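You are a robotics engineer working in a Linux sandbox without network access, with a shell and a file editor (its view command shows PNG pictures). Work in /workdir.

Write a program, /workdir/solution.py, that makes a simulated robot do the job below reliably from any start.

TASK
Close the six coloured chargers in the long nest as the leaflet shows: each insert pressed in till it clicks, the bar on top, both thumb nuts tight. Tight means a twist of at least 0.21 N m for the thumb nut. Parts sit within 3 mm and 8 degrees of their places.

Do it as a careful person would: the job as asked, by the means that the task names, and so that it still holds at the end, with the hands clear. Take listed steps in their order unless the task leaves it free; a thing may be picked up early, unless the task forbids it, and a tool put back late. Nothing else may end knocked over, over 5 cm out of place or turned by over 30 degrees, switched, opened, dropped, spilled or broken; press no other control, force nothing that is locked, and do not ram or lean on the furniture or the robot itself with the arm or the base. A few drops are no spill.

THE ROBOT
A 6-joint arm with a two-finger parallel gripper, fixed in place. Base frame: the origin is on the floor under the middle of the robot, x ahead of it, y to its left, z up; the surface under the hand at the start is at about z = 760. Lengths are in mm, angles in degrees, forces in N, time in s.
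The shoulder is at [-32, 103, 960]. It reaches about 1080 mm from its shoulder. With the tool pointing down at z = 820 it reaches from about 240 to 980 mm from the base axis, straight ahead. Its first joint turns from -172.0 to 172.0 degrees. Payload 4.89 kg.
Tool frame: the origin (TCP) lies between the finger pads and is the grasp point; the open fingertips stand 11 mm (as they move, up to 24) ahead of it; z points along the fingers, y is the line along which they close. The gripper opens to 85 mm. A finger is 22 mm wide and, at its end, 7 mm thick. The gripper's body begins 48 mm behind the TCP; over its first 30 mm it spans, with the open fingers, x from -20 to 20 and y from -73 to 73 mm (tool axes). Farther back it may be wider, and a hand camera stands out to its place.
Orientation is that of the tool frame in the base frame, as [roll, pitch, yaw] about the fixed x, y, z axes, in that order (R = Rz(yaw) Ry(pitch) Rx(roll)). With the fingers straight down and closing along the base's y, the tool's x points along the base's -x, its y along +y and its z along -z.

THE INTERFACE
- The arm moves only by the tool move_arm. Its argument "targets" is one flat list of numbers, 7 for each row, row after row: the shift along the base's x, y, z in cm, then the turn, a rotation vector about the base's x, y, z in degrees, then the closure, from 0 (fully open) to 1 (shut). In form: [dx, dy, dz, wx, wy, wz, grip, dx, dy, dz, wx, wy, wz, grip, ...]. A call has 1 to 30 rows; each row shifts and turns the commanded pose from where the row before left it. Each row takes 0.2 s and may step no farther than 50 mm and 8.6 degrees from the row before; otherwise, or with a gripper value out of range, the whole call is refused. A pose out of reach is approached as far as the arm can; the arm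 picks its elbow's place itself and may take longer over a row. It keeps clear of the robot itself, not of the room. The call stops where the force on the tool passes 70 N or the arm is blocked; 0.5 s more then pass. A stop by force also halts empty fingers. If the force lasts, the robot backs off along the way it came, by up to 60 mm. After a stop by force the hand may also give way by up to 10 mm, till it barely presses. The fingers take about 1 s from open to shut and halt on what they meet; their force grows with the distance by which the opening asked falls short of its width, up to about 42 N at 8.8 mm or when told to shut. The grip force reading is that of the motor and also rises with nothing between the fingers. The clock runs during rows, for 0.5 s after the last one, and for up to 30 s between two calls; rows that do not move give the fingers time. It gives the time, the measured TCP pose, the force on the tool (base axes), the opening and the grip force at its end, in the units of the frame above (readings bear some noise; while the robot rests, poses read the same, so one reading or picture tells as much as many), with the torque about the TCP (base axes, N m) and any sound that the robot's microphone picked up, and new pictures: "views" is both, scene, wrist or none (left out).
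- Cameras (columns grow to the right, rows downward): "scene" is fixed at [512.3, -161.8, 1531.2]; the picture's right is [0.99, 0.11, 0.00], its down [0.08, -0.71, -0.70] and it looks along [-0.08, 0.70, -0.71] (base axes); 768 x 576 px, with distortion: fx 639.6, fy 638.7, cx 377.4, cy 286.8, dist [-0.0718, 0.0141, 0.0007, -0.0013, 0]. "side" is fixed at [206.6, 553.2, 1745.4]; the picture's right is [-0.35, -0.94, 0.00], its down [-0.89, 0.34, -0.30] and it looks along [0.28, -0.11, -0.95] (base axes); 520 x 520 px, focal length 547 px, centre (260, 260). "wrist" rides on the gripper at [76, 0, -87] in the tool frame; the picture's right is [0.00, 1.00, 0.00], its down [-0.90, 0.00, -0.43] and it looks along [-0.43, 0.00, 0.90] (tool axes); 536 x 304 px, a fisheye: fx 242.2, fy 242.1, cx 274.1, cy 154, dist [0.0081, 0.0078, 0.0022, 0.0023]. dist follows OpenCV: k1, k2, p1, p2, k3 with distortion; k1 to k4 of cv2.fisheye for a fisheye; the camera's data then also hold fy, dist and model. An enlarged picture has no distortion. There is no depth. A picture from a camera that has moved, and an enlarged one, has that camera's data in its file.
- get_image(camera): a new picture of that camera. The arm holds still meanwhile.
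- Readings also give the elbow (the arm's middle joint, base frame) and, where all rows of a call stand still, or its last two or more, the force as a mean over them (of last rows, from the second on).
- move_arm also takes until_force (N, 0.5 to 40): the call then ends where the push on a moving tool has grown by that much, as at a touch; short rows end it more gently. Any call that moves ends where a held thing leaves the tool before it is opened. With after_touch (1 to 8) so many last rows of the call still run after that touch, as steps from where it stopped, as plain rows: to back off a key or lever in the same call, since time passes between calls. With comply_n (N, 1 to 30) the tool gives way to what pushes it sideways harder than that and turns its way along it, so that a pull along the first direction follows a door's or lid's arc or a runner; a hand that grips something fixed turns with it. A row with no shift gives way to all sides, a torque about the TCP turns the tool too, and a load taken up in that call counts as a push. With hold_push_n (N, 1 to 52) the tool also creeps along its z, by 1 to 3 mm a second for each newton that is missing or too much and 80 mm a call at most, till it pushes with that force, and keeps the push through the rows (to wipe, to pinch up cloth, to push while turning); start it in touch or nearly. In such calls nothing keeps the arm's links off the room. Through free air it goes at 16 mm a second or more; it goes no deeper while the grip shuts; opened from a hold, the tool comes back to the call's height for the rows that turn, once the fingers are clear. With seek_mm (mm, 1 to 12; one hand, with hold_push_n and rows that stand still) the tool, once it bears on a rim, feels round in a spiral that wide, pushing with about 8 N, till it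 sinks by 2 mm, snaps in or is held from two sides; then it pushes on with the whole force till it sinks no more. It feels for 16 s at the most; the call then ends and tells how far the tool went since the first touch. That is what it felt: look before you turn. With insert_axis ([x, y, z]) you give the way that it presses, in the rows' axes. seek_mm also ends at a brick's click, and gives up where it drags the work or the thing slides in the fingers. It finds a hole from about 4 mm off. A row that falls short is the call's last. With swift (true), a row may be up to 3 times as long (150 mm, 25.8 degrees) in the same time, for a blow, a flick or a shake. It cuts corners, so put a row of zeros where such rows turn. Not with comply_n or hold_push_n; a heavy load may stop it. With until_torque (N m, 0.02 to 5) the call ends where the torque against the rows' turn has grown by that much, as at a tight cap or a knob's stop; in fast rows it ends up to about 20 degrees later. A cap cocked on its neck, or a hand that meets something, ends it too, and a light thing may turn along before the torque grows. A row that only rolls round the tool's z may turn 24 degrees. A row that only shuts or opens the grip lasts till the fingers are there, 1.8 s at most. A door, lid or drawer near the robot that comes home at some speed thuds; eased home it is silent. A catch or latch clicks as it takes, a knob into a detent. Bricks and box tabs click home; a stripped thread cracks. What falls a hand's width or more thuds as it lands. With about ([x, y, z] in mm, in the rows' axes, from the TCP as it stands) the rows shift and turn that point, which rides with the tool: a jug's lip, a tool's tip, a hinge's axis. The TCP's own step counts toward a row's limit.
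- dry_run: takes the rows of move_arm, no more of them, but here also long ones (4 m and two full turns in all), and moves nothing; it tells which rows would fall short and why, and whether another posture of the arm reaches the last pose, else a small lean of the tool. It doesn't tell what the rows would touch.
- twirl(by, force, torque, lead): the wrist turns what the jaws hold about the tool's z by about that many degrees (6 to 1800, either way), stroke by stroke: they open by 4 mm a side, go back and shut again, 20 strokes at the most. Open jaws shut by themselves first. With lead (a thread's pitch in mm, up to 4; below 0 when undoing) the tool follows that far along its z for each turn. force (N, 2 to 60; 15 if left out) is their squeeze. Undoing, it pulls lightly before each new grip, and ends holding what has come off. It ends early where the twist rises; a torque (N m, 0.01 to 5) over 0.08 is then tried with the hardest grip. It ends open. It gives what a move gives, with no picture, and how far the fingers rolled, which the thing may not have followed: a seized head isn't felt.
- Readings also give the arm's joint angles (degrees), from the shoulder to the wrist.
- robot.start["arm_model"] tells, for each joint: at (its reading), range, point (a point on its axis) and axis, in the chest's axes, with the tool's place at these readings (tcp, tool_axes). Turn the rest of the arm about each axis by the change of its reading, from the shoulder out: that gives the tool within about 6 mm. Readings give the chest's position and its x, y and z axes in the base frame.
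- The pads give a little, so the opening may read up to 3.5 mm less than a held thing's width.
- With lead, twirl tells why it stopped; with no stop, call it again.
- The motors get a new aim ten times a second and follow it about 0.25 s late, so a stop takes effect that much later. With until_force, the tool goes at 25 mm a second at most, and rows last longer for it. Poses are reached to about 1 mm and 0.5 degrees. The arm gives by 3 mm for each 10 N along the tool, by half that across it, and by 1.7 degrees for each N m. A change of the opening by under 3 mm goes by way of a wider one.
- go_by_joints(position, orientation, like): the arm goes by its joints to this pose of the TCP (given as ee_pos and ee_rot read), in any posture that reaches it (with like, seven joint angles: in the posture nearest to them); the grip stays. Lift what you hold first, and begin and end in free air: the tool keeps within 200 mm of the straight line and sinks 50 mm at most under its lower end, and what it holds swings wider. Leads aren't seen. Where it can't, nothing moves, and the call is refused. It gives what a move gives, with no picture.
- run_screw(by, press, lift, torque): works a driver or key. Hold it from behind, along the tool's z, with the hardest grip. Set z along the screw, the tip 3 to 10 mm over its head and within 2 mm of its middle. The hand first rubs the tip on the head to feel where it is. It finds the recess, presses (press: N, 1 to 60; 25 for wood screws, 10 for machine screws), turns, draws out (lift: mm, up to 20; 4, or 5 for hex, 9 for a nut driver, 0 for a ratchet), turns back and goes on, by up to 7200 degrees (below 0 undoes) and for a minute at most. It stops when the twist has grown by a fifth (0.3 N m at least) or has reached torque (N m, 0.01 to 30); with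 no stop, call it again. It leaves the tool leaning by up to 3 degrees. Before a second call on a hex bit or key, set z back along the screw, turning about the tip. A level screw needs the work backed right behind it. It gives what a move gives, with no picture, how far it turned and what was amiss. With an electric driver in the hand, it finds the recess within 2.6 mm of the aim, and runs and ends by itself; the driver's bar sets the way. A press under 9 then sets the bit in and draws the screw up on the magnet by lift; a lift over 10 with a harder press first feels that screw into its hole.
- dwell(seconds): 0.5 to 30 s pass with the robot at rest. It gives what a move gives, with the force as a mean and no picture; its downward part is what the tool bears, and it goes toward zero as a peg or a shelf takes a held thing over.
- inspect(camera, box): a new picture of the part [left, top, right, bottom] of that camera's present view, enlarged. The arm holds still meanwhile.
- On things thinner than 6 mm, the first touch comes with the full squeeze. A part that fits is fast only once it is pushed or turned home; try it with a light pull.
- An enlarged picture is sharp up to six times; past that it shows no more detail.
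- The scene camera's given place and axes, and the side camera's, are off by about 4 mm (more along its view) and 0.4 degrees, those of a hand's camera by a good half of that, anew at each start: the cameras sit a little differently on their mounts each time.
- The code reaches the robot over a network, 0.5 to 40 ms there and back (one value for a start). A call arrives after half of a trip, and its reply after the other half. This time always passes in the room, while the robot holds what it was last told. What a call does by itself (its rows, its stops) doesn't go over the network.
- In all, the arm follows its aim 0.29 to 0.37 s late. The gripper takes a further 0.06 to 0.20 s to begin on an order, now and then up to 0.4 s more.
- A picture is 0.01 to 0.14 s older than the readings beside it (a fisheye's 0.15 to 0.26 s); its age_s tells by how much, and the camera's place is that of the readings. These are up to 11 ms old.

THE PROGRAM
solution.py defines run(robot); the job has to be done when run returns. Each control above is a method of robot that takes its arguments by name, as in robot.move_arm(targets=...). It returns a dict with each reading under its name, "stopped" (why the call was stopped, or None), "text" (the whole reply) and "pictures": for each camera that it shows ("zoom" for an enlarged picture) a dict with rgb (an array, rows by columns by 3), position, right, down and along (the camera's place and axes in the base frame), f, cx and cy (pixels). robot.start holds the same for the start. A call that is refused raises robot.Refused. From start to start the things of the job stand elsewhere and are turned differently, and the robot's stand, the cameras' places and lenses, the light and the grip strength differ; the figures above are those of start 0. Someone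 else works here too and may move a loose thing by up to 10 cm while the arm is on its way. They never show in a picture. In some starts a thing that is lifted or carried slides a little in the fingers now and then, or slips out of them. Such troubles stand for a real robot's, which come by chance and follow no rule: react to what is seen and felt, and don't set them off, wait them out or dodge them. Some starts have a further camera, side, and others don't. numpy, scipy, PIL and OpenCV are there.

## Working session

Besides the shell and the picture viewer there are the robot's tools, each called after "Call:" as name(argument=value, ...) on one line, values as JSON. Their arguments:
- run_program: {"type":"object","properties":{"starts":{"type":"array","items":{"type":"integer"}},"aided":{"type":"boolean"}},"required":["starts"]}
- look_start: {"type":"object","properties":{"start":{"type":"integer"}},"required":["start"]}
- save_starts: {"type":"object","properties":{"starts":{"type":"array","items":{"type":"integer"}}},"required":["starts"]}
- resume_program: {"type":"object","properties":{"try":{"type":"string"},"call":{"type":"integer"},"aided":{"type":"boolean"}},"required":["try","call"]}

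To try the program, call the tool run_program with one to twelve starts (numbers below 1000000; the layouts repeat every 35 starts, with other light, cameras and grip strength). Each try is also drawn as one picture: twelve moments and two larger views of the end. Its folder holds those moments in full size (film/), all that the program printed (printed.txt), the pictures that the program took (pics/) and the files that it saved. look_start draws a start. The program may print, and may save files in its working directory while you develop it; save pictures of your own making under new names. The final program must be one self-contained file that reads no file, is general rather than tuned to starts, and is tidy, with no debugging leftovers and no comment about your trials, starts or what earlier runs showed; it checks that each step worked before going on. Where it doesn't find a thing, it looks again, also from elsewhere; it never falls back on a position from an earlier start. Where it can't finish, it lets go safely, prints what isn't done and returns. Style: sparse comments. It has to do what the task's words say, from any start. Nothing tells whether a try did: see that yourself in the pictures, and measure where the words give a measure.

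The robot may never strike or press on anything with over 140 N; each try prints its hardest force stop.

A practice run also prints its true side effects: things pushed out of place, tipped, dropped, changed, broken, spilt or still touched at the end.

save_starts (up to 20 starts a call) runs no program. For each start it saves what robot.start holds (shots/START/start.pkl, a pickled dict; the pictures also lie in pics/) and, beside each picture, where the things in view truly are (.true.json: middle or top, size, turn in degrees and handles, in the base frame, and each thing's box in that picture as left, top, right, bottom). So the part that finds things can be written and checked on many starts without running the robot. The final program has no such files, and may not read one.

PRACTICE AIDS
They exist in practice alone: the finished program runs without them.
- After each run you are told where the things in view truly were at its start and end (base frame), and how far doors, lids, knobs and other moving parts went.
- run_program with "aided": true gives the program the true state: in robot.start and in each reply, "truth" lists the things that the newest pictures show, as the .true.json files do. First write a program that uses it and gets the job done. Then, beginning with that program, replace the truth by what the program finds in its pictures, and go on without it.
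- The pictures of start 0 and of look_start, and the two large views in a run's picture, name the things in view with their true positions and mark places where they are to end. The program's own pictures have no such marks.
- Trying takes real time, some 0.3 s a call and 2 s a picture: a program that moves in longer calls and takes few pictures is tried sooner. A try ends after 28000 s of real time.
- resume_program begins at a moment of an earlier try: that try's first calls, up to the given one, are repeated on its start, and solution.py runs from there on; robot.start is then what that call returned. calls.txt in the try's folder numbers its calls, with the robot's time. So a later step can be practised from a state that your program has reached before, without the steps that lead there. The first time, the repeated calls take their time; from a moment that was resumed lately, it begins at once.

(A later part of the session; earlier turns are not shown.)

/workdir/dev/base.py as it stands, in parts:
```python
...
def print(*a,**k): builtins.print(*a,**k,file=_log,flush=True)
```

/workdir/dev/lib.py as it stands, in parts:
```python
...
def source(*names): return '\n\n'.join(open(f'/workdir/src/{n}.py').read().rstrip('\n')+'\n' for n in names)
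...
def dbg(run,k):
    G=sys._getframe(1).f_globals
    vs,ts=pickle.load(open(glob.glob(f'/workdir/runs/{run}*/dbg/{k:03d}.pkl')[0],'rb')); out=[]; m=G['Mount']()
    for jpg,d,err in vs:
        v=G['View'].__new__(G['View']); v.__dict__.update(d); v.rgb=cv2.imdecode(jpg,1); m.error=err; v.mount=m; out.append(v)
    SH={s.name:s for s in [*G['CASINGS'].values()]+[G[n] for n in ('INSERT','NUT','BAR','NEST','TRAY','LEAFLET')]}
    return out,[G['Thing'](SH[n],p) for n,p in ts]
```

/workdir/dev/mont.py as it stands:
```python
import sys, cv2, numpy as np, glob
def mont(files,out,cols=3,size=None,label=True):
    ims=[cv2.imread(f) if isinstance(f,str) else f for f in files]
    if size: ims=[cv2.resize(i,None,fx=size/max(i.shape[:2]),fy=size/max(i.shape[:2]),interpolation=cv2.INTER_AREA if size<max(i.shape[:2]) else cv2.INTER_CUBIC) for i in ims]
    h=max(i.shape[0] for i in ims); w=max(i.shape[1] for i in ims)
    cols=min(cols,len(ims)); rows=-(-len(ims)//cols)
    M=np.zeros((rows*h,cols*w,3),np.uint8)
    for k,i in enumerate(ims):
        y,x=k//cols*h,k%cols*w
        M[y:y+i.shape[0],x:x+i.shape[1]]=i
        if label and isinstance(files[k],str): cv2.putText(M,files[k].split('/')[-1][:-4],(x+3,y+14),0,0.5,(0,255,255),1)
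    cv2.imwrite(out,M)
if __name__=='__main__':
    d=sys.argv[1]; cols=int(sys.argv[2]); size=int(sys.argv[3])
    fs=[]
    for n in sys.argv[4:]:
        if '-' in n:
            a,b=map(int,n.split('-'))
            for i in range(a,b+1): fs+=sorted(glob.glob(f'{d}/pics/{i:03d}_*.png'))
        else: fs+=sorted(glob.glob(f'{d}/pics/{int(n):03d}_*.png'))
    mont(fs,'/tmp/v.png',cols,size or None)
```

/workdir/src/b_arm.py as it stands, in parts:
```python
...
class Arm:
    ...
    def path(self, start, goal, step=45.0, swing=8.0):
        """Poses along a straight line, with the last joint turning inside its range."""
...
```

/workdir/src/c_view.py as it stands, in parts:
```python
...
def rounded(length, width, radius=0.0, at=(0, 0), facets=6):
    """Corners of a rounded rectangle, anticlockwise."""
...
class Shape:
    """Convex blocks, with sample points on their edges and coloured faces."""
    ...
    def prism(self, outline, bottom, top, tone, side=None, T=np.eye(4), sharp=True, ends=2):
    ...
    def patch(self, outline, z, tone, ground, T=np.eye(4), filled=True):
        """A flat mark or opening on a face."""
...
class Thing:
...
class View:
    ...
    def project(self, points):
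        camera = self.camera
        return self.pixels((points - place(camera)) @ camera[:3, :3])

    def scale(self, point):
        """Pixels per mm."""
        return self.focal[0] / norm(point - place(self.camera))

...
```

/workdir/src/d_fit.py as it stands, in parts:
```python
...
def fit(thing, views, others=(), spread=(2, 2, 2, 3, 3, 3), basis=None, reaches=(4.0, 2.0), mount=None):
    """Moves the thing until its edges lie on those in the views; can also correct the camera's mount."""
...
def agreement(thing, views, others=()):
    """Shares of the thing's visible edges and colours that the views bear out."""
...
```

```bash
cd /workdir; cat dev/note.py dev/ev.sh dev/show.py dev/lib.py; cat /tmp/ed.py; ls runs; ls runs/020_start3 | head -30; df -h . | tail -1
```

```text
import os, pickle, time
np.set_printoptions(suppress=True, linewidth=200, precision=2, legacy='1.25')
_log = open('log.txt', 'w'); _n = [0, 0.0, 0]; os.makedirs('dbg', exist_ok=True)
_truth = []
def note(*a, reply=None, aim=None, views=None, things=(), truth=0):
    if truth != 0:
        _truth[:] = truth or []; return
    if reply is not None:
        _n[1] = reply['time']; _n[2] += 1
        print('      . t=%.1f' % reply['time'], reply['ee_pos'], reply['ee_rot'], 'err', None if aim is None else np.array(reply['ee_pos']) - place(aim), 'F', reply['contact_force'], 'w', reply['width'], (reply.get('stopped') or '')[:110], reply.get('heard', ''), file=_log, flush=True)
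        return
    tag = ''
    if views:
        _n[0] += 1; tag = '[%03d]' % _n[0]; ims = []
        for view in views:
            img = view.rgb[..., ::-1].copy()
            for t in things:
                if t is None: continue
                p = apply(t.pose, t.shape.contours(apply(inv(t.pose), place(view.camera)))[0]); p = p[view.shows(p)]
                for u in view.project(p): cv2.circle(img, tuple(np.rint(u * 8).astype(int)), 8, (255, 0, 255), -1, cv2.LINE_AA, 3)
            ims.append(cv2.resize(img, (536, 536)) if img.shape[:2] != (536, 536) else img)
        while len(ims) > 3 and len(ims) % 3: ims.append(0 * ims[0])
        cv2.imwrite('dbg/%03d_%s.jpg' % (_n[0], a[0].replace(' ', '_')), np.vstack([np.hstack(ims[k:k + 3]) for k in range(0, len(ims), 3)]))
        pickle.dump(([(cv2.imencode('.jpg', v.rgb, [1, 97])[1], {k: x for k, x in v.__dict__.items() if k not in ('rgb', 'mount')}, v.mount.error) for v in views], [(t.shape.name, t.pose) for t in things if t]), open('dbg/%03d.pkl' % _n[0], 'wb'))
    if len(things) == 1 and _truth and things[0]:
        t = min(_truth, key=lambda t: norm(things[0].middle - t['centre']))
        a += ('| truth', t['name'], things[0].middle - t['centre'], 'yaw', t['yaw'], 'tilt', t['tilt'])
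    print('t=%.0f cpu=%.0f' % (_n[1], time.process_time()), tag, *[round(float(x), 2) if isinstance(x, (float, np.floating)) else x for x in a], file=_log, flush=True)
#!/bin/bash
# ev.sh run_start from to [arm]
f=$(ls -d /workdir/runs/${1%_*}_start${1#*_})/log.txt
awk -v a=${2:-0} -v b=${3:-1e9} -v arm=${4:-0} '{ if (match($0,/t=[0-9.]+/)) t=substr($0,RSTART+2,RLENGTH-2)+0; if (t>=a && t<=b && (arm || $0 !~ /^      \./) && $0 ~ /t=/) print }' $f | sed -e 's/stopped in row [0-9]*: the force on the tool changed.*/TOUCH/' -e 's/array//g' -e 's/  */ /g' -e 's/ cpu=[0-9]*//' -e 's/power insert/ins/' | awk -v w=${W:-190} '{ if ($0 ~ / confirm /) print substr($0,1,30); else print substr($0,1,w) }'
import sys; sys.path.insert(0,'/workdir/dev')
from lib import *
ims=[]; size=int(sys.argv[1]); cols=int(sys.argv[2])
for a in sys.argv[3:]:
    r,ks=a.split(':'); r=r.replace('_','_start')
    for k in ks.split(','):
        im=cv2.imread(glob.glob(f'/workdir/runs/{r}/dbg/{int(k):03d}_*.jpg')[0])
        for y in range(0,im.shape[0],536):
            for x in range(0,im.shape[1],536):
                t=cv2.resize(im[y:y+536,x:x+536],(size,size),interpolation=cv2.INTER_AREA)
                if t.max()>10: cv2.putText(t,a.split(':')[0]+':'+k,(3,14),0,.5,(0,255,255),1); ims.append(t)
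mont(ims,'/tmp/m.jpg',cols)
import sys, json, glob, pickle, numpy as np, cv2
sys.path.insert(0,'/workdir/dev')
from mont import mont
np.set_printoptions(suppress=True,linewidth=170,precision=2)
def load_pic(png):
    d=json.load(open(png[:-4]+'.json')); d['rgb']=cv2.imread(png)[...,::-1].copy()
    for k in ('position','right','down','along'): d[k]=np.array(d[k],float)
    return d
def truth(s):
    T={}
    for f in glob.glob(f'/workdir/shots/{s}/pics/*.true.json'):
        for t in json.load(open(f))['things']: T[(t['name'],tuple(t['centre']))]=t
    return list(T.values())
def source(*names): return '\n\n'.join(open(f'/workdir/src/{n}.py').read().rstrip('\n')+'\n' for n in names)
def data(run):
    s,C,T,out=pickle.load(open(f'/workdir/runs/{run}/data.pkl','rb'))
    for o in out: o[2]['rgb']=cv2.imdecode(o[2]['rgb'],1)
    return s,C,T,out
def overlay(thing,view,others=(),img=None,col=(255,0,255),k=1):
    import builtins
    G=sys._getframe(1).f_globals
    img=cv2.resize(view.rgb[...,::-1],None,fx=k,fy=k,interpolation=cv2.INTER_CUBIC) if img is None else img
    p=thing.shape.contours(G['apply'](G['inv'](thing.pose),G['place'](view.camera)))[0]
    p=G['apply'](thing.pose,p); p=p[view.shows(p,G['neighbours'](thing,others))]
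    for u in view.project(p): cv2.circle(img,tuple(np.rint(((u+.5)*k-.5)*8).astype(int)),9,col,-1,cv2.LINE_AA,3)
    return img
def dbg(run,k):
    G=sys._getframe(1).f_globals
    vs,ts=pickle.load(open(glob.glob(f'/workdir/runs/{run}*/dbg/{k:03d}.pkl')[0],'rb')); out=[]; m=G['Mount']()
    for jpg,d,err in vs:
        v=G['View'].__new__(G['View']); v.__dict__.update(d); v.rgb=cv2.imdecode(jpg,1); m.error=err; v.mount=m; out.append(v)
    SH={s.name:s for s in [*G['CASINGS'].values()]+[G[n] for n in ('INSERT','NUT','BAR','NEST','TRAY','LEAFLET')]}
    return out,[G['Thing'](SH[n],p) for n,p in ts]

def sub(p,old,new,count=1):
    p='/workdir/src/'+p+'.py'; s=open(p).read(); assert old in s,(p,old); open(p,'w').write(s.replace(old,new) if count==0 else s.replace(old,new,count))
def between(p,a,b,new):
    p='/workdir/src/'+p+'.py'; s=open(p).read(); i=s.index(a); j=s.index(b,i) if b else len(s); open(p,'w').write(s[:i]+new+s[j:])
002_start0
003_start0
004_start0
005_start0
006_start0
007_start1
007_start2
007_start3
007_start4
008_start0
009_start0
010_start0
011_start0
012_start0
013_start0
015_start1
015_start12
015_start13
015_start15
015_start18
015_start2
015_start4
015_start5
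015_start6
015_start8
016_start0
017_start0
018_start0
019_start0
020_start0
020_start1
020_start3
020_start5
calls.txt
dbg
film
film.png
log.txt
pics
printed.txt
solution.py
/dev/vda        252G  2.5G   79G   4% /
```

View /workdir/start0/pics/000_scene.png

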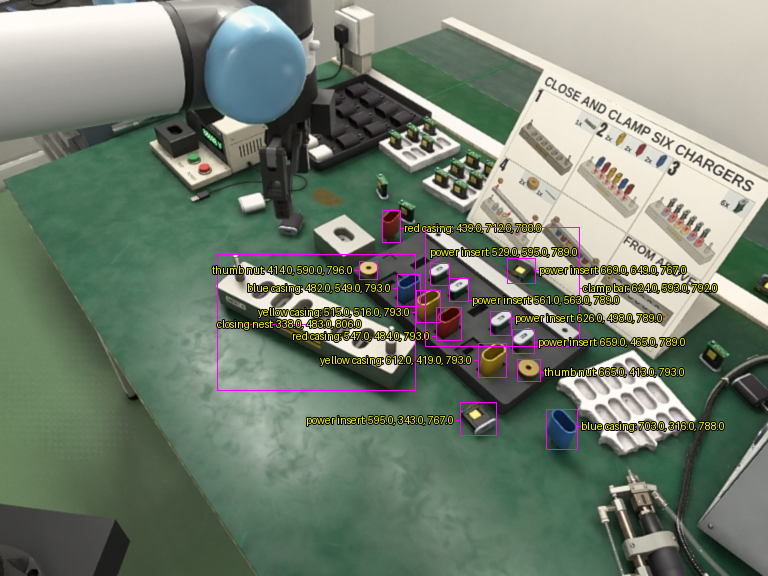

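```bash
cd /workdir; for s in 0 3 5; do echo == $s; W=200 dev/ev.sh 020_$s | awk '/bar/{f=1} f' | grep -n -i -E "nut|hold|lowered|twirl|TROUBLE" | tail -42 | head -30; done
```

```text
== 0
5:t=618 [058] hold 0.7 1 [ 0.01 -0.07 0.67] [0.02 0.16 0.16] | truth clamp bar [-0.25 0.24 -1.99] yaw 154.0 tilt 0
6:t=622 lowered (0, 0) 3 17.69 [-0.21 0.56]
7:t=624 lowered (0, 0) 8 -2.41 [-0.41 -0.14]
9:t=636 [060] study thumb nut 0.68 [665.13 412.74 792.98] 1.57 | truth thumb nut [ 0.13 -0.26 -0.02] yaw -45.0 tilt 0
10:t=636 direct thumb nut 1 0 0.47 1.57 0.0 41.7
11:t=645 [061] last look 0.7 [ 0.03 -0.1 0.06] | truth thumb nut [ 0.17 -0.34 0.04] yaw -45.0 tilt 0
13:t=659 [062] hold 0.22 11 [-1.93 -0.05 3.03] [ 0.54 -0.73 0.05] | truth thumb nut [-0.93 1.84 -2.7 ] yaw 170.0 tilt 2
14:t=663 lowered (0, 0) 3 2.71 [-0.55 0.04]
15:t=740 twirl 61.37 time: 740.4
16:t=807 twirl 58.77 time: 806.8
17:t=845 twirl 57.87 time: 844.8
19:t=857 [064] study thumb nut 0.48 [413.62 590.24 795.41] 3.7 | truth thumb nut [-0.38 0.24 -0.59] yaw 100.0 tilt 0
20:t=857 direct thumb nut 2 0 1.11 3.7 0.0 41.7
21:t=861 [065] last look 0.43 [ 0.01 -0. 0.07] | truth thumb nut [-0.36 0.32 -0.53] yaw 100.0 tilt 0
23:t=869 [066] hold 0.58 11 [-3.22 0.05 4.25] [ 0.08 -9.84 -0.08] | truth thumb nut [ 1.96 4.12 -4.2 ] yaw 75.0 tilt 3
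24:t=874 lowered (0, 0) 3 0.48 [-0.02 -0.65]
25:t=884 twirl 62.17 time: 883.6
26:t=885 TROUBLE the thumb nut 2 is not tight
27:t=906 [067] survey [('thumb nut', 0.84, ([ 23., -219., -20.]))]
28:t=916 [068] study thumb nut 0.61 [439.67 374.55 767.46] 1.83 | truth thumb nut [-0.33 -0.45 -0.54] yaw 91.0 tilt 0
29:t=916 direct thumb nut 2 0 2.48 3.26 0.0 41.7
30:t=926 [069] last look 0.82 [ 0.14 -0.13 0.16] | truth thumb nut [-0.21 -0.58 -0.38] yaw 91.0 tilt 0
32:t=935 [070] hold 0.61 11 [-2.91 0.03 2.77] [-0.04 -1.07 -0.04] | truth thumb nut [ 1.66 -2.16 -3.38] yaw 146.0 tilt 2
33:t=939 lowered (0, 0) 3 1.86 [0.53 0.58]
34:t=952 twirl 63.17 time: 951.7
35:t=953 TROUBLE the thumb nut 2 is not tight
37:t=993 TROUBLE no thumb nut was found that can be taken
39:t=1038 TROUBLE no thumb nut was found that can be taken
41:t=1084 TROUBLE no thumb nut was found that can be taken
43:t=1132 TROUBLE no thumb nut was found that can be taken
== 3
5:t=835 TROUBLE stopped in row 10: the held thing left the tool; the commanded pose is now the measured one
6:t=855 [079] survey [('thumb nut', 0.81, ([156., -33., 5.])), ('thumb nut', 0.77, ([-156., -33., 5.])), ('bar', 0.69, ([-29., -0., 6.]))]
11:t=889 TROUBLE stopped in row 10: the held thing left the tool; the commanded pose is now the measured one
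12:t=928 [082] survey [('thumb nut', 0.81, ([-156., -34., 5.])), ('thumb nut', 0.78, ([156., -33., 5.])), ('bar', 0.79, ([-61., -95., 13.]))]
17:t=967 [085] hold 0.54 11 [ 0. 0.11 -1.59] [-0. 0.03 0.01] | truth clamp bar [ 0.2 -0.47 -0.71] yaw -44.0 tilt 1
18:t=972 lowered (0, 0) 3 15.24 [-0.13 -1.04]
19:t=974 lowered (0, 0) 8 -0.66 [0.27 0.06]
21:t=990 [087] study thumb nut 0.64 [513.54 703.43 792.61] 0.43 | truth thumb nut [-0.46 -0.57 -0.39] yaw -47.0 tilt 0
22:t=990 direct thumb nut 1 0 0.13 0.43 0.0 41.7
23:t=994 [088] last look 0.66 [ 0.04 0.03 -0.09] | truth thumb nut [-0.43 -0.51 -0.47] yaw -47.0 tilt 0
25:t=1003 [089] hold 0.56 11 [-1.96 0.13 3.07] [ 0.06 -1.6 -0.11] | truth thumb nut [ 0.26 -1.92 -3.24] yaw -52.0 tilt 1
26:t=1007 lowered (0, 0) 3 1.77 [-0. -0.03]
27:t=1020 twirl 64.14 time: 1019.6
28:t=1021 TROUBLE the thumb nut 1 is not tight
29:t=1042 [090] survey [('thumb nut', 0.77, ([156., -33., 5.]))]
30:t=1058 [091] study thumb nut 0.62 [735.14 483.45 792.39] 1.68 | truth thumb nut [ 0.14 -0.55 -0.61] yaw -45.0 tilt 0
31:t=1058 direct thumb nut 1 0 0.5 1.68 0.0 41.7
32:t=1061 [092] last look 0.76 [ 0.16 0.11 -0.28] | truth thumb nut [ 0.3 -0.43 -0.89] yaw -45.0 tilt 0
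34:t=1070 [093] hold 0.55 11 [-2.37 0.04 2.43] [-0.24 -2.31 -0.05] | truth thumb nut [ 0.8 -2.48 -3.9 ] yaw -53.0 tilt 2
35:t=1075 lowered (0, 0) 3 1.84 [ 0.52 -1.05]
36:t=1152 twirl 62.04 time: 1151.6
37:t=1217 twirl 60.84 time: 1217.3
38:t=1254 twirl 60.64 time: 1253.6
40:t=1258 TROUBLE no thumb nut was found that can be taken
42:t=1280 TROUBLE no thumb nut was found that can be taken
44:t=1323 TROUBLE no thumb nut was found that can be taken
46:t=1370 TROUBLE no thumb nut was found that can be taken
48:t=1417 TROUBLE no thumb nut was found that can be taken
50:t=1463 TROUBLE no thumb nut was found that can be taken
52:t=1509 TROUBLE no thumb nut was found that can be taken
== 5
5:t=1013 [080] hold 0.74 1 [-0.01 -0.08 0.17] [ 0.03 -0.12 -0.1 ] | truth clamp bar [ 0.56 -0.72 -1.83] yaw 133.0 tilt 1
6:t=1017 lowered (0, 0) 3 20.25 [ 0.2 -0.09]
7:t=1018 [081] hold 0.82 1 [-0.01 -0.07 0.39] [ 0.01 -0.05 0.06] | truth clamp bar [ 1.06 -0.7 -3.32] yaw 133.0 tilt 1
8:t=1024 lowered (0, 0) 3 -2.54 [ 0.16 -0.16]
10:t=1036 [083] study thumb nut 0.71 [467.65 658.72 791.81] 0.24 | truth thumb nut [-0.35 0.72 -1.19] yaw -44.0 tilt 0
11:t=1036 direct thumb nut 1 0 0.07 0.24 0.0 41.7
12:t=1046 [084] last look 0.57 [-0.23 -0.09 0.18] | truth thumb nut [-0.6 0.62 -1.01] yaw -44.0 tilt 0
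14:t=1059 [085] hold 0.46 11 [-2.71 -0.35 3. ] [ 0.16 -1.19 0.31] | truth thumb nut [ 0.05 2.93 -3.99] yaw 147.0 tilt 0
15:t=1063 lowered (0, 0) 3 1.05 [0.32 0.66]
16:t=1094 twirl 68.48 time: 1093.5
17:t=1095 TROUBLE the thumb nut 1 is not tight
18:t=1116 [086] survey [('thumb nut', 0.67, ([-147., -83., 7.])), ('thumb nut', 0.44, ([ -60., -296., -20.]))]
19:t=1128 [087] study thumb nut 0.52 [439.55 616.5 794.9 ] 0.07 | truth thumb nut [ 0.55 0.5 -1.1 ] yaw -17.0 tilt 0
20:t=1128 direct thumb nut 1 0 0.02 0.07 0.0 41.7
21:t=1138 [088] last look 0.36 [-0.08 -0.02 0.01] | truth thumb nut [ 0.47 0.47 -1.09] yaw -17.0 tilt 0
23:t=1151 [089] hold 0.43 11 [-2.12 -0.16 3.16] [-0.06 -1.16 0.17] | truth thumb nut [ 0.07 1.97 -3.95] yaw 170.0 tilt 0
24:t=1155 lowered (0, 0) 3 1.11 [0.47 0.22]
25:t=1163 TROUBLE the fingers met the thumb nut 1
26:t=1205 [090] survey [('thumb nut', 0.47, ([ -60., -296., -20.]))]
27:t=1224 [091] study thumb nut 0.19 [352.52 403.03 767.04] 2.39 | truth thumb nut [-0.48 0.03 -0.96] yaw -116.0 tilt 0
28:t=1224 TROUBLE the thumb nut is not where it was seen
29:t=1265 [092] survey [('thumb nut', 0.55, ([ -60., -296., -20.]))]
30:t=1284 [093] study thumb nut 0.26 [352.64 403.01 766.55] 2.12 | truth thumb nut [-0.36 0.01 -1.45] yaw -116.0 tilt 0
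31:t=1284 TROUBLE the thumb nut is not where it was seen
32:t=1324 [094] survey [('thumb nut', 0.54, ([ -60., -296., -20.]))]
33:t=1343 [095] study thumb nut 0.28 [352.43 403.14 766.86] 2.37 | truth thumb nut [-0.57 0.14 -1.14] yaw -116.0 tilt 0
34:t=1343 TROUBLE the thumb nut is not where it was seen
35:t=1384 [096] survey [('thumb nut', 0.54, ([ -60., -296., -20.]))]
36:t=1403 [097] study thumb nut 0.34 [352.5 403.11 766.92] 1.47 | truth thumb nut [-0.5 0.11 -1.08] yaw -116.0 tilt 0
37:t=1403 TROUBLE the thumb nut is not where it was seen
```

```bash
cd /workdir; cat > /tmp/n1.py <<'E'
import sys; sys.path.insert(0,'/workdir/dev')
from lib import *
def note(*a,**k): pass
exec(source('a_head','b_arm','c_view','d_fit','e_find'))
ims=[]
for r,ks in (('020_start0',(60,61,62,64,65,66)),('020_start3',(87,89)),('020_start5',(83,85,91))):
    for k in ks:
        vs,ts=dbg(r,k)
        for v in vs[:1]:
            c=v.project(ts[0].middle); s=v.scale(ts[0].middle)*27
            M=np.array([[s/160,0,c[0]-s],[0,s/160,c[1]-s]])
            im=cv2.warpAffine(v.rgb[...,::-1],M,(320,320),flags=cv2.WARP_INVERSE_MAP|cv2.INTER_CUBIC)
            cv2.putText(im,f'{r[-1]}:{k}',(3,14),0,.5,(0,255,255),1); ims.append(im)
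mont(ims,'/tmp/m.jpg',4)
E
python3 /tmp/n1.py
```

```text
(no output)
```

View /tmp/m.jpg

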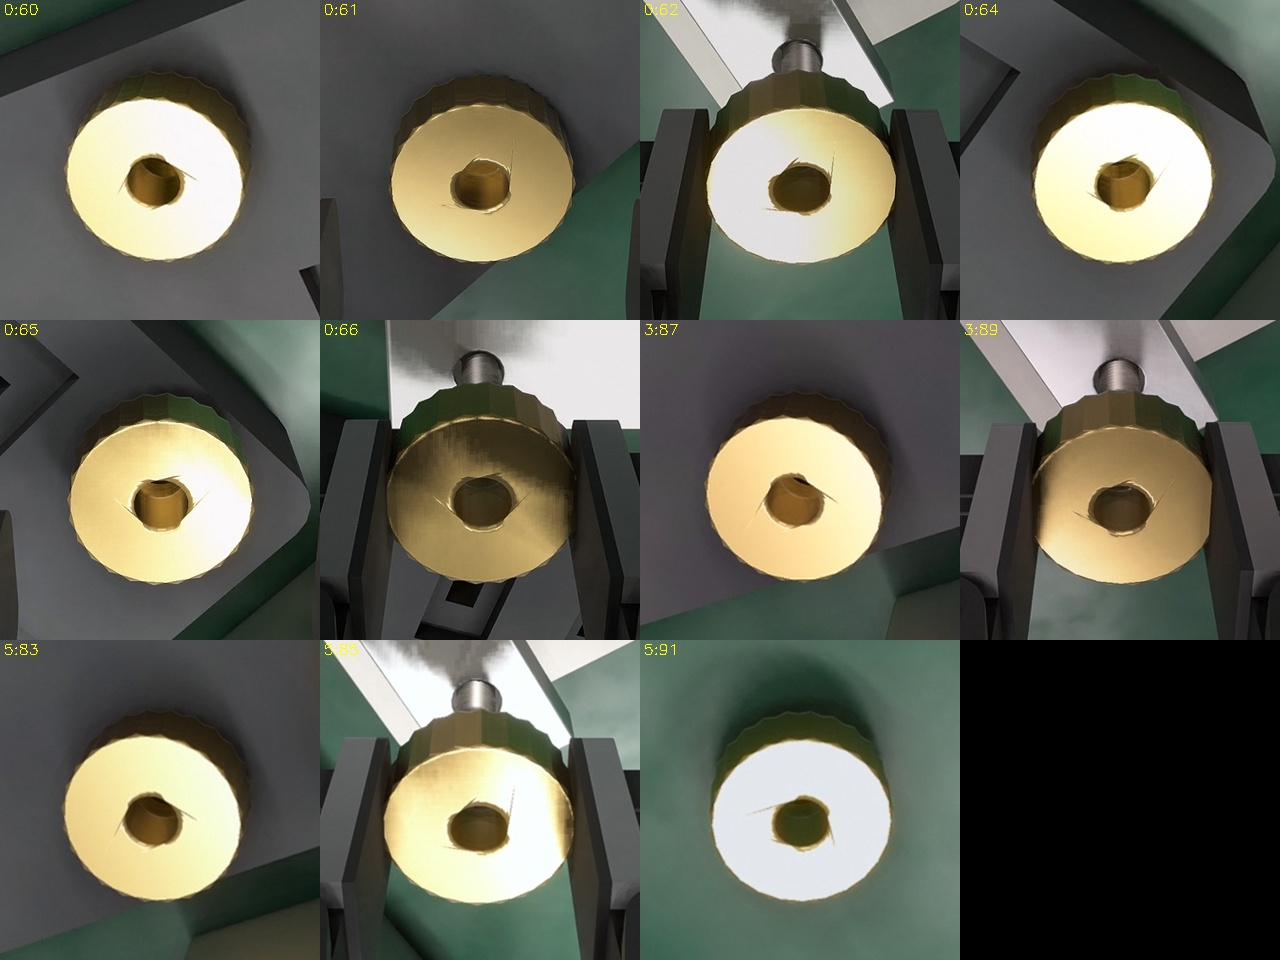

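```bash
cd /workdir; cat > /tmp/n2.py <<'E'
import sys; sys.path.insert(0,'/workdir/dev')
from lib import *
def note(*a,**k): pass
exec(source('a_head','b_arm','c_view','d_fit','e_find'))
def nut(d,h,hole):
    shape = Shape('thumb nut').prism(rounded(d, d, d/2), -h, 0, 'brass', 'dark')
    shape.prism(rounded(16, 16, 8), -16, -h, 'brass', 'dark')
    shape.patch(rounded(hole, hole, hole/2), 0, 'dark', 'brass', filled=False)
    shape.spots = shape.spots[np.abs(shape.spots[:,5])>0.5]
    return shape
S=[dbg(r,k) for r,k in (('020_start0',60),('020_start0',64),('020_start0',68),('020_start3',87),('020_start3',91),('020_start5',83),('020_start5',87),('020_start5',91))]
for d,h,hole in [(29.7,10.5,8.8),(29.2,10.5,8.8),(28.8,10.5,8.8),(28.4,10.5,8.8),(29.2,9.5,8.8),(29.2,10,8.8),(29.2,11,8.8),(29.2,11.5,8.8),(29.2,10.5,8.4),(29.2,10.5,9.2),(29.2,10.5,9.6)]:
    sh=nut(d,h,hole); out=[];z=[]
    for vs,ts in S:
        t=fit(Thing(sh,ts[0].pose),vs,(),(2,2,2,6,6,0),reaches=(5,2.5,1.3))
        out.append(agreement(t,vs)); z.append(t.pose[2,3])
    print(d,h,hole,np.mean(out,0),np.array(out)[:,0],np.array(z).round(1))
E
python3 /tmp/n2.py; grep -n "" runs/020_start0/calls.txt | awk 'NR>1' | grep -E "t ?= ?6[5-6]|6[56][0-9]\.[0-9] s" | head; head -5 runs/020_start0/calls.txt
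```

```text
29.7 10.5 8.8 [0.78 0.76] [0.78 0.77 0.75 0.76 0.79 0.84 0.81 0.76] [800.7 803.7 775.4 800.7 800.5 799.7 802.9 775. ]
29.2 10.5 8.8 [0.81 0.76] [0.81 0.8  0.76 0.82 0.84 0.84 0.81 0.8 ] [800.9 803.8 775.8 800.6 800.5 799.8 802.8 775.3]
28.8 10.5 8.8 [0.75 0.76] [0.8  0.72 0.73 0.72 0.82 0.77 0.71 0.74] [801.1 803.7 776.1 800.7 800.5 799.8 803.  775.6]
28.4 10.5 8.8 [0.61 0.76] [0.66 0.58 0.65 0.62 0.62 0.56 0.58 0.63] [801.5 804.3 776.5 800.9 800.7 799.7 803.1 776. ]
29.2 9.5 8.8 [0.77 0.76] [0.77 0.76 0.74 0.78 0.8  0.79 0.78 0.77] [800.9 803.8 775.8 800.5 800.5 799.8 802.8 775.3]
29.2 10 8.8 [0.8  0.76] [0.81 0.79 0.76 0.8  0.83 0.81 0.8  0.78] [800.9 803.8 775.8 800.5 800.5 799.8 802.8 775.3]
29.2 11 8.8 [0.82 0.76] [0.82 0.81 0.77 0.82 0.84 0.85 0.82 0.79] [800.9 803.8 775.8 800.6 800.6 799.8 802.8 775.3]
29.2 11.5 8.8 [0.82 0.76] [0.83 0.82 0.77 0.83 0.86 0.86 0.82 0.8 ] [800.9 803.8 775.8 800.6 800.6 799.8 802.8 775.4]
29.2 10.5 8.4 [0.79 0.76] [0.8  0.79 0.74 0.8  0.83 0.82 0.8  0.77] [800.9 803.8 775.7 800.5 800.5 799.8 802.8 775.3]
29.2 10.5 9.2 [0.82 0.76] [0.82 0.82 0.77 0.82 0.85 0.85 0.81 0.8 ] [800.9 803.8 775.7 800.5 800.5 799.8 802.8 775.3]
29.2 10.5 9.6 [0.82 0.76] [0.82 0.81 0.76 0.83 0.85 0.85 0.81 0.8 ] [800.9 803.8 775.7 800.5 800.5 799.8 802.8 775.3]
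329:329 650.3 s move_arm
330:330 657.1 s move_arm
331:331 658.6 s move_arm
332:332 658.7 s inspect
333:333 659.8 s move_arm
334:334 661.5 s move_arm
335:335 662.9 s move_arm
336:336 664.0 s move_arm
337:337 665.1 s move_arm
338:338 667.9 s move_arm
1 3.7 s move_arm
2 3.7 s inspect
3 8.9 s move_arm
4 8.9 s inspect
5 12.3 s move_arm
```

```bash
cd /workdir; W=170 dev/ev.sh 020_0 645 742 1; cat dev/e12.py | head -30; cat dev/devhead.py | head
```

```text
t=645 [061] last look 0.7 [ 0.03 -0.1 0.06] | truth thumb nut [ 0.17 -0.34 0.04] yaw -45.0 tilt 0
 . t=646.2 [664.0, 412.1, 832.8] [178.6, -0.2, 88.9] err [-0.08 -0.62 -0.95] F [0.2, -0.7, 0.4] w 41.5 
 . t=647.9 [664.5, 412.4, 815.1] [178.6, -0.2, 88.9] err [-0.08 -0.31 0.38] F [0.2, -0.8, -1.0] w 41.5 
 . t=649.2 [664.5, 412.4, 815.2] [178.6, -0.2, 88.9] err [-0.08 -0.3 0.27] F [-1.9, 0.2, 0.2] w 29.8 
t=649 gripped [-0.07 -0.26 0.43] 29.8
 . t=650.3 [663.4, 413.0, 841.7] [178.6, -0.2, 88.9] err [-0.48 0.3 -1.23] F [0.9, 0.6, -1.1] w 29.8 
 . t=657.1 [225.5, 539.6, 905.8] [-179.8, -0.1, -63.7] err [-0.28 -0. -0.13] F [1.4, -0.7, -1.5] w 29.8 
 . t=658.6 [209.9, 544.3, 895.5] [-179.8, -0.1, -55.9] err [-0.28 0.1 0.87] F [0.3, -0.5, 0.0] w 29.8 
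t=659 [062] hold 0.22 11 [-1.93 -0.05 3.03] [ 0.54 -0.73 0.05] | truth thumb nut [-0.93 1.84 -2.7 ] yaw 170.0 tilt 2
 . t=659.8 [209.9, 544.3, 895.5] [-179.8, -0.1, -55.9] err [-0.28 0.1 0.87] F [-0.3, 0.4, 0.1] w 29.8 
 . t=661.5 [210.2, 544.6, 885.7] [-179.8, -0.1, -55.9] err [0.02 0.4 0.07] F [-0.1, 0.2, -0.7] w 29.8 
 . t=662.9 [209.6, 544.2, 880.3] [180.0, -0.1, -55.9] err [-0.58 -0.01 5.73] F [-2.2, 0.3, -0.7] w 29.8 TOUCH
t=663 lowered (0, 0) 3 2.71 [-0.55 0.04]
 . t=664.0 [210.3, 544.2, 881.9] [-179.8, -0.1, -55.9] err [0.13 0.01 1.57] F [0.2, -0.6, 0.4] w 35.8 
 . t=665.1 [209.7, 544.5, 922.3] [-179.7, -0.1, -55.9] err [-0.47 0.31 1.97] F [0.8, -0.4, 0.5] w 35.8 
 . t=667.9 [209.6, 544.3, 897.6] [-179.7, -0.2, -115.9] err [-0.67 0.31 -0.03] F [0.0, 0.3, 0.2] w 43.7 
 . t=669.2 [210.1, 543.5, 890.2] [-179.7, -0.2, -115.8] err [-0.17 -0.49 0.57] F [-0.4, -0.1, -0.1] w 43.7 
 . t=670.9 [210.1, 543.8, 878.9] [-179.7, -0.2, -115.8] err [-0.16 -0.18 1.25] F [0.4, 0.3, 0.0] w 43.7 
 . t=740.4 [209.7, 544.2, 876.5] [-179.9, 0.0, 94.8] err [-0.56 0.23 -1.84] F [0.0, 0.0, 0.6] w 42.2 
t=740 twirl 61.37 time: 740.4
def run(robot):
    a=Arm(robot); P=lambda *x: print(*x,file=_log,flush=True)
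    rng=np.random.default_rng(1); E=[]
    def err(): return np.r_[place(a.pose)-place(a.aim), turn_of(a.pose@inv(a.aim))]
    for k in range(24):
        r=rng.uniform(450,850); b=np.radians(rng.uniform(35,65)); at=np.array([60+r*np.cos(b),r*np.sin(b),930.])
        tilt=[0,0,40][k%3]; d=rng.uniform(0,6.28) if r<650 else b+rng.uniform(-1,1)
        along=np.array([np.sin(np.radians(tilt))*np.cos(d),np.sin(np.radians(tilt))*np.sin(d),-np.cos(np.radians(tilt))])
        T=a.pose_at(at,along,np.array(rng.uniform(-140,140)))
        if not a.reaches(raised(T,80)): continue
        a.move(raised(T,80),raised(T,30),rest=2); e=[err()]
        for z in (21,12,0):
            a.feel(raised(T,z),5); e.append(err())
        E.append(e); P('ERR',k,round(r),tilt,*[x[:3] for x in e],e[-1][3:])
        a.move(raised(T,80))
    E=np.array(E); P('ERR rms',np.sqrt((E**2).mean(0))); P('ERR mean',E.mean(0))
    for bearing in (20,45,70,95):
      for z in (830,950,1080):
        out=[]
        for r in range(250,460,30):
            b=np.radians(bearing); T=a.pose_at(np.array([60+r*np.cos(b),r*np.sin(b),z]),-UP,np.array(0.))
            rows=[]; aim=a.aim
            for Q in a.path(a.aim,T): rows+=[*(place(Q)-place(aim))/10,*turn_of(Q@inv(aim)),0]; aim=Q
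            t=robot.dry_run(targets=[float(v) for v in rows])['text']
            out.append('%d:%d%s'%(r,a.posture(T)[0],'' if 'every row' in t else 'B' if 'body' in t else 'X'))
        P('DRY',bearing,z,*out)
import builtins, pickle, time, json
np.set_printoptions(suppress=True,linewidth=170,precision=2)
_log=open('log.txt','w') if __name__!='offline' else None
def log(*a,**k): builtins.print(*a,**k,file=_log,flush=True)
def show(a,tag=''):
    r=a.reply
    log(tag,'t',r['time'],r['ee_pos'],r['ee_rot'],'F',r['contact_force'],'w',r['width'],r['finger_force'],'stop:',(r['stopped'] or '')[:70],r.get('heard',''))
def cam_zoom(robot,X,half,cam='scene'):
    sc=robot.start['pictures'].get(cam) or robot.get_image(camera=cam)['pictures'][cam]
    uv=View(sc,Mount()).project(np.array(X,float)); h=half*sc['f']/((np.array(X)-sc['position'])@sc['along']); H,W=sc['rgb'].shape[:2]
```

```bash
cd /workdir; cat > /tmp/x.py <<'E'
import numpy as np
def run(robot):
    f=open('log.txt','w')
    def P(tag,r): print(tag,r['time'],r['ee_pos'],r['ee_rot'],r['contact_force'],r['width'],r['stopped'],'|',r['text'].split('chest axes')[-1][60:] if 'seek' in tag else '',file=f,flush=True)
    print(list(robot.start.keys()),file=f)
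    at=np.array([210.1,544.2,895.])
    r=robot.start
    def go(to,r,n=1,**k):
        d=(np.array(to)-r['ee_pos'])/10/n
        return robot.move_arm(targets=[*map(float,d),0,0,0,1]*n,**k)
    def by(d,n=1,**k): return robot.move_arm(targets=[*map(float,np.array(d)/10/n),0,0,0,1]*n,**k)
    for off in ((0,0),(1.5,0),(0,-2.5),(-3.5,0)):
        r=by((*off,-9.5),4,until_force=3); P(f'down {off}',r)
        r=by((0,0,-10),4,until_force=3); P('touch',r)
        for d in ((2.5,0,0),(-2.5,0,0),(0,2.5,0),(0,-2.5,0)) if off in ((0,0),(-3.5,0)) else ():
            r=by(d,2); P(f'  side {d}',r); r=by(-np.array(d),2)
        r=robot.move_arm(targets=[0,0,0,0,0,0,1]*2,hold_push_n=5,seek_mm=5); P('seek',r); print(r['text'],file=f)
        r=by((0,0,6),2,until_force=8); P('up',r)
        r=by((0,0,6),2,until_force=8); P('up',r)
        r=go(at,r,3); P('back',r)
E
cp /tmp/x.py solution.py
```

```text
(no output)
```

Call:
resume_program(try="020_start0", call=333)

```text
start 0: the program ran to its end; ended at 758 s after 40 calls; force stops 0; side effects: none; picture: runs/021_start0/film.png
truly, at the start (base frame, mm): closing nest middle [338.0, 483.0, 806.0], turned -26.0 degrees; blue casing middle [703.0, 316.0, 788.0], turned 126.0 degrees; red casing middle [439.0, 712.0, 788.0], turned -119.0 degrees; yellow casing middle [515.0, 516.0, 793.0], turned 45.0 degrees; yellow casing middle [612.0, 419.0, 793.0], turned 45.0 degrees; blue casing middle [482.0, 549.0, 793.0], turned 45.0 degrees; red casing middle [547.0, 484.0, 793.0], turned 45.0 degrees; clamp bar middle [624.0, 593.0, 792.0], turned -45.0 degrees; power insert middle [669.0, 649.0, 767.0], turned 144.0 degrees; power insert middle [529.0, 595.0, 789.0], turned 45.0 degrees; power insert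 middle [561.0, 563.0, 789.0], turned 45.0 degrees; power insert middle [595.0, 343.0, 767.0], turned 38.0 degrees; power insert middle [626.0, 498.0, 789.0], turned 45.0 degrees; power insert middle [659.0, 465.0, 789.0], turned 45.0 degrees; thumb nut middle [414.0, 590.0, 796.0], turned 100.0 degrees; thumb nut middle [665.0, 413.0, 793.0], turned -45.0 degrees
truly, at the end (base frame, mm): closing nest middle [338.0, 483.0, 806.0], turned -26.0 degrees; blue casing middle [389.0, 458.0, 796.0], turned 64.0 degrees; red casing middle [424.0, 441.0, 796.0], turned -115.0 degrees; yellow casing middle [355.0, 475.0, 796.0], turned 64.0 degrees; yellow casing middle [321.0, 491.0, 796.0], turned 63.0 degrees; blue casing middle [253.0, 524.0, 796.0], turned 65.0 degrees; red casing middle [286.0, 506.0, 796.0], turned 65.0 degrees; clamp bar middle [338.0, 482.0, 835.0], turned 154.0 degrees; power insert middle [253.0, 524.0, 808.0], turned 65.0 degrees; power insert middle [389.0, 458.0, 808.0], turned 65.0 degrees; power insert middle [424.0, 441.0, 808.0], turned 65.0 degrees; power insert middle [530.0, 383.0, 767.0], turned 44.0 degrees; power insert middle [355.0, 475.0, 808.0], turned 64.0 degrees; power insert middle [321.0, 491.0, 808.0], turned 64.0 degrees; thumb nut middle [414.0, 590.0, 796.0], turned 100.0 degrees; thumb nut middle [665.0, 413.0, 793.0], turned -45.0 degrees
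```

```bash
cd /workdir; head -40 runs/021_start0/log.txt | cut -c1-250; tail -45 runs/021_start0/calls.txt | head -12; wc -l runs/021_start0/calls.txt; cat runs/021_start0/printed.txt
```

```text
['stopped', 'text', 'time', 'ee_pos', 'ee_rot', 'contact_force', 'moment', 'width', 'finger_force', 'joint angles', 'elbow', "joints allow a turn about the tool's z of", 'chest position', 'chest axes', 'pictures', 'arm_model']
down (0, 0) 660.9 [210.4, 544.3, 909.1] [179.9, -0.5, -55.6] [1.6, -0.2, -0.1] 0.0 None | 
touch 662.4 [210.3, 543.3, 898.1] [179.9, -0.5, -55.6] [-0.6, 0.1, 0.5] 0.0 None | 
  side (2.5, 0, 0) 663.5 [213.0, 543.6, 899.0] [179.9, -0.5, -55.6] [0.3, 0.8, 0.8] 0.0 None | 
  side (-2.5, 0, 0) 665.8 [207.8, 543.8, 898.8] [179.9, -0.5, -55.6] [0.0, 0.6, 0.3] 0.0 None | 
  side (0, 2.5, 0) 668.0 [210.5, 546.0, 898.8] [179.9, -0.5, -55.6] [0.7, -0.4, -0.9] 0.0 None | 
  side (0, -2.5, 0) 670.2 [210.2, 541.4, 898.9] [179.9, -0.5, -55.6] [0.0, 0.1, -0.5] 0.0 None | 
seek 677.9 [209.0, 544.1, 876.7] [-180.0, -0.5, -55.6] [-0.5, 0.1, 0.6] 0.0 stopped in row 2: it sank and bears again, or is held from two sides; the commanded pose is now the measured one | d in row 2: it sank and bears again, or is held from two si
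time: 677.9
ee_pos: [209.0, 544.1, 876.7]
ee_rot: [-180.0, -0.5, -55.6]
contact_force: [-0.5, 0.1, 0.6]
mean force: [-0.12, -0.24, 3.03]
moment: [0.0, 0.02, -0.01]
width: 0.0
finger_force: 21.8
joint angles: [61.2, 19.4, 0.0, 108.7, 127.9, 90.5, -63.2]
elbow: [123.0, 127.3, 1360.0]
joints allow a turn about the tool's z of: [230.0, -110.0]
the tool went since the first touch: [-1.4, 0.6, -12.0]
chest position: [0.0, -0.0, 960.2]
chest axes: [[1.0, 0.0, 0.0], [0.0, 1.0, 0.0], [0.0, 0.0, 1.0]]
stopped in row 2: it sank and bears again, or is held from two sides; the commanded pose is now the measured one
up 679.0 [209.1, 545.0, 881.1] [-179.9, -0.5, -55.6] [0.6, -0.2, -1.0] 0.0 None | 
up 680.1 [209.0, 544.7, 888.3] [180.0, -0.5, -55.6] [-0.7, -0.5, -0.6] 0.0 None | 
back 681.4 [209.9, 543.7, 894.4] [180.0, -0.5, -55.6] [-2.1, -0.6, -0.1] 0.0 None | 
down (1.5, 0) 682.9 [212.4, 544.0, 885.8] [180.0, -0.5, -55.6] [0.0, -0.1, -0.5] 0.0 None | 
touch 684.8 [211.0, 543.8, 876.5] [180.0, -0.5, -55.6] [-0.4, 0.1, 1.1] 0.0 stopped in row 4: the force on the tool changed by as much as was asked; the commanded pose now lies on the row's line, as far along as the tool got | 
seek 702.1 [211.5, 544.5, 876.5] [180.0, -0.5, -55.6] [-1.0, -0.4, 4.2] 0.0 None | 
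time: 702.1
ee_pos: [211.5, 544.5, 876.5]
ee_rot: [180.0, -0.5, -55.6]
contact_force: [-1.0, -0.4, 4.2]
mean force: [-1.3, -1.75, 5.02]
moment: [-0.02, 0.02, -0.02]
width: 0.0
finger_force: 21.4
joint angles: [60.9, 19.5, 0.0, 108.6, 127.9, 90.5, -63.4]
elbow: [126.2, 126.7, 1362.4]
joints allow a turn about the tool's z of: [230.0, -110.0]
329 649.9 s move_arm
330 656.6 s move_arm
331 658.2 s move_arm
332 658.2 s inspect
333 659.4 s move_arm
334 660.9 s move_arm
335 662.4 s move_arm
336 663.5 s move_arm
337 664.6 s move_arm
338 665.8 s move_arm
339 666.9 s move_arm
340 668.0 s move_arm
373 runs/021_start0/calls.txt
```

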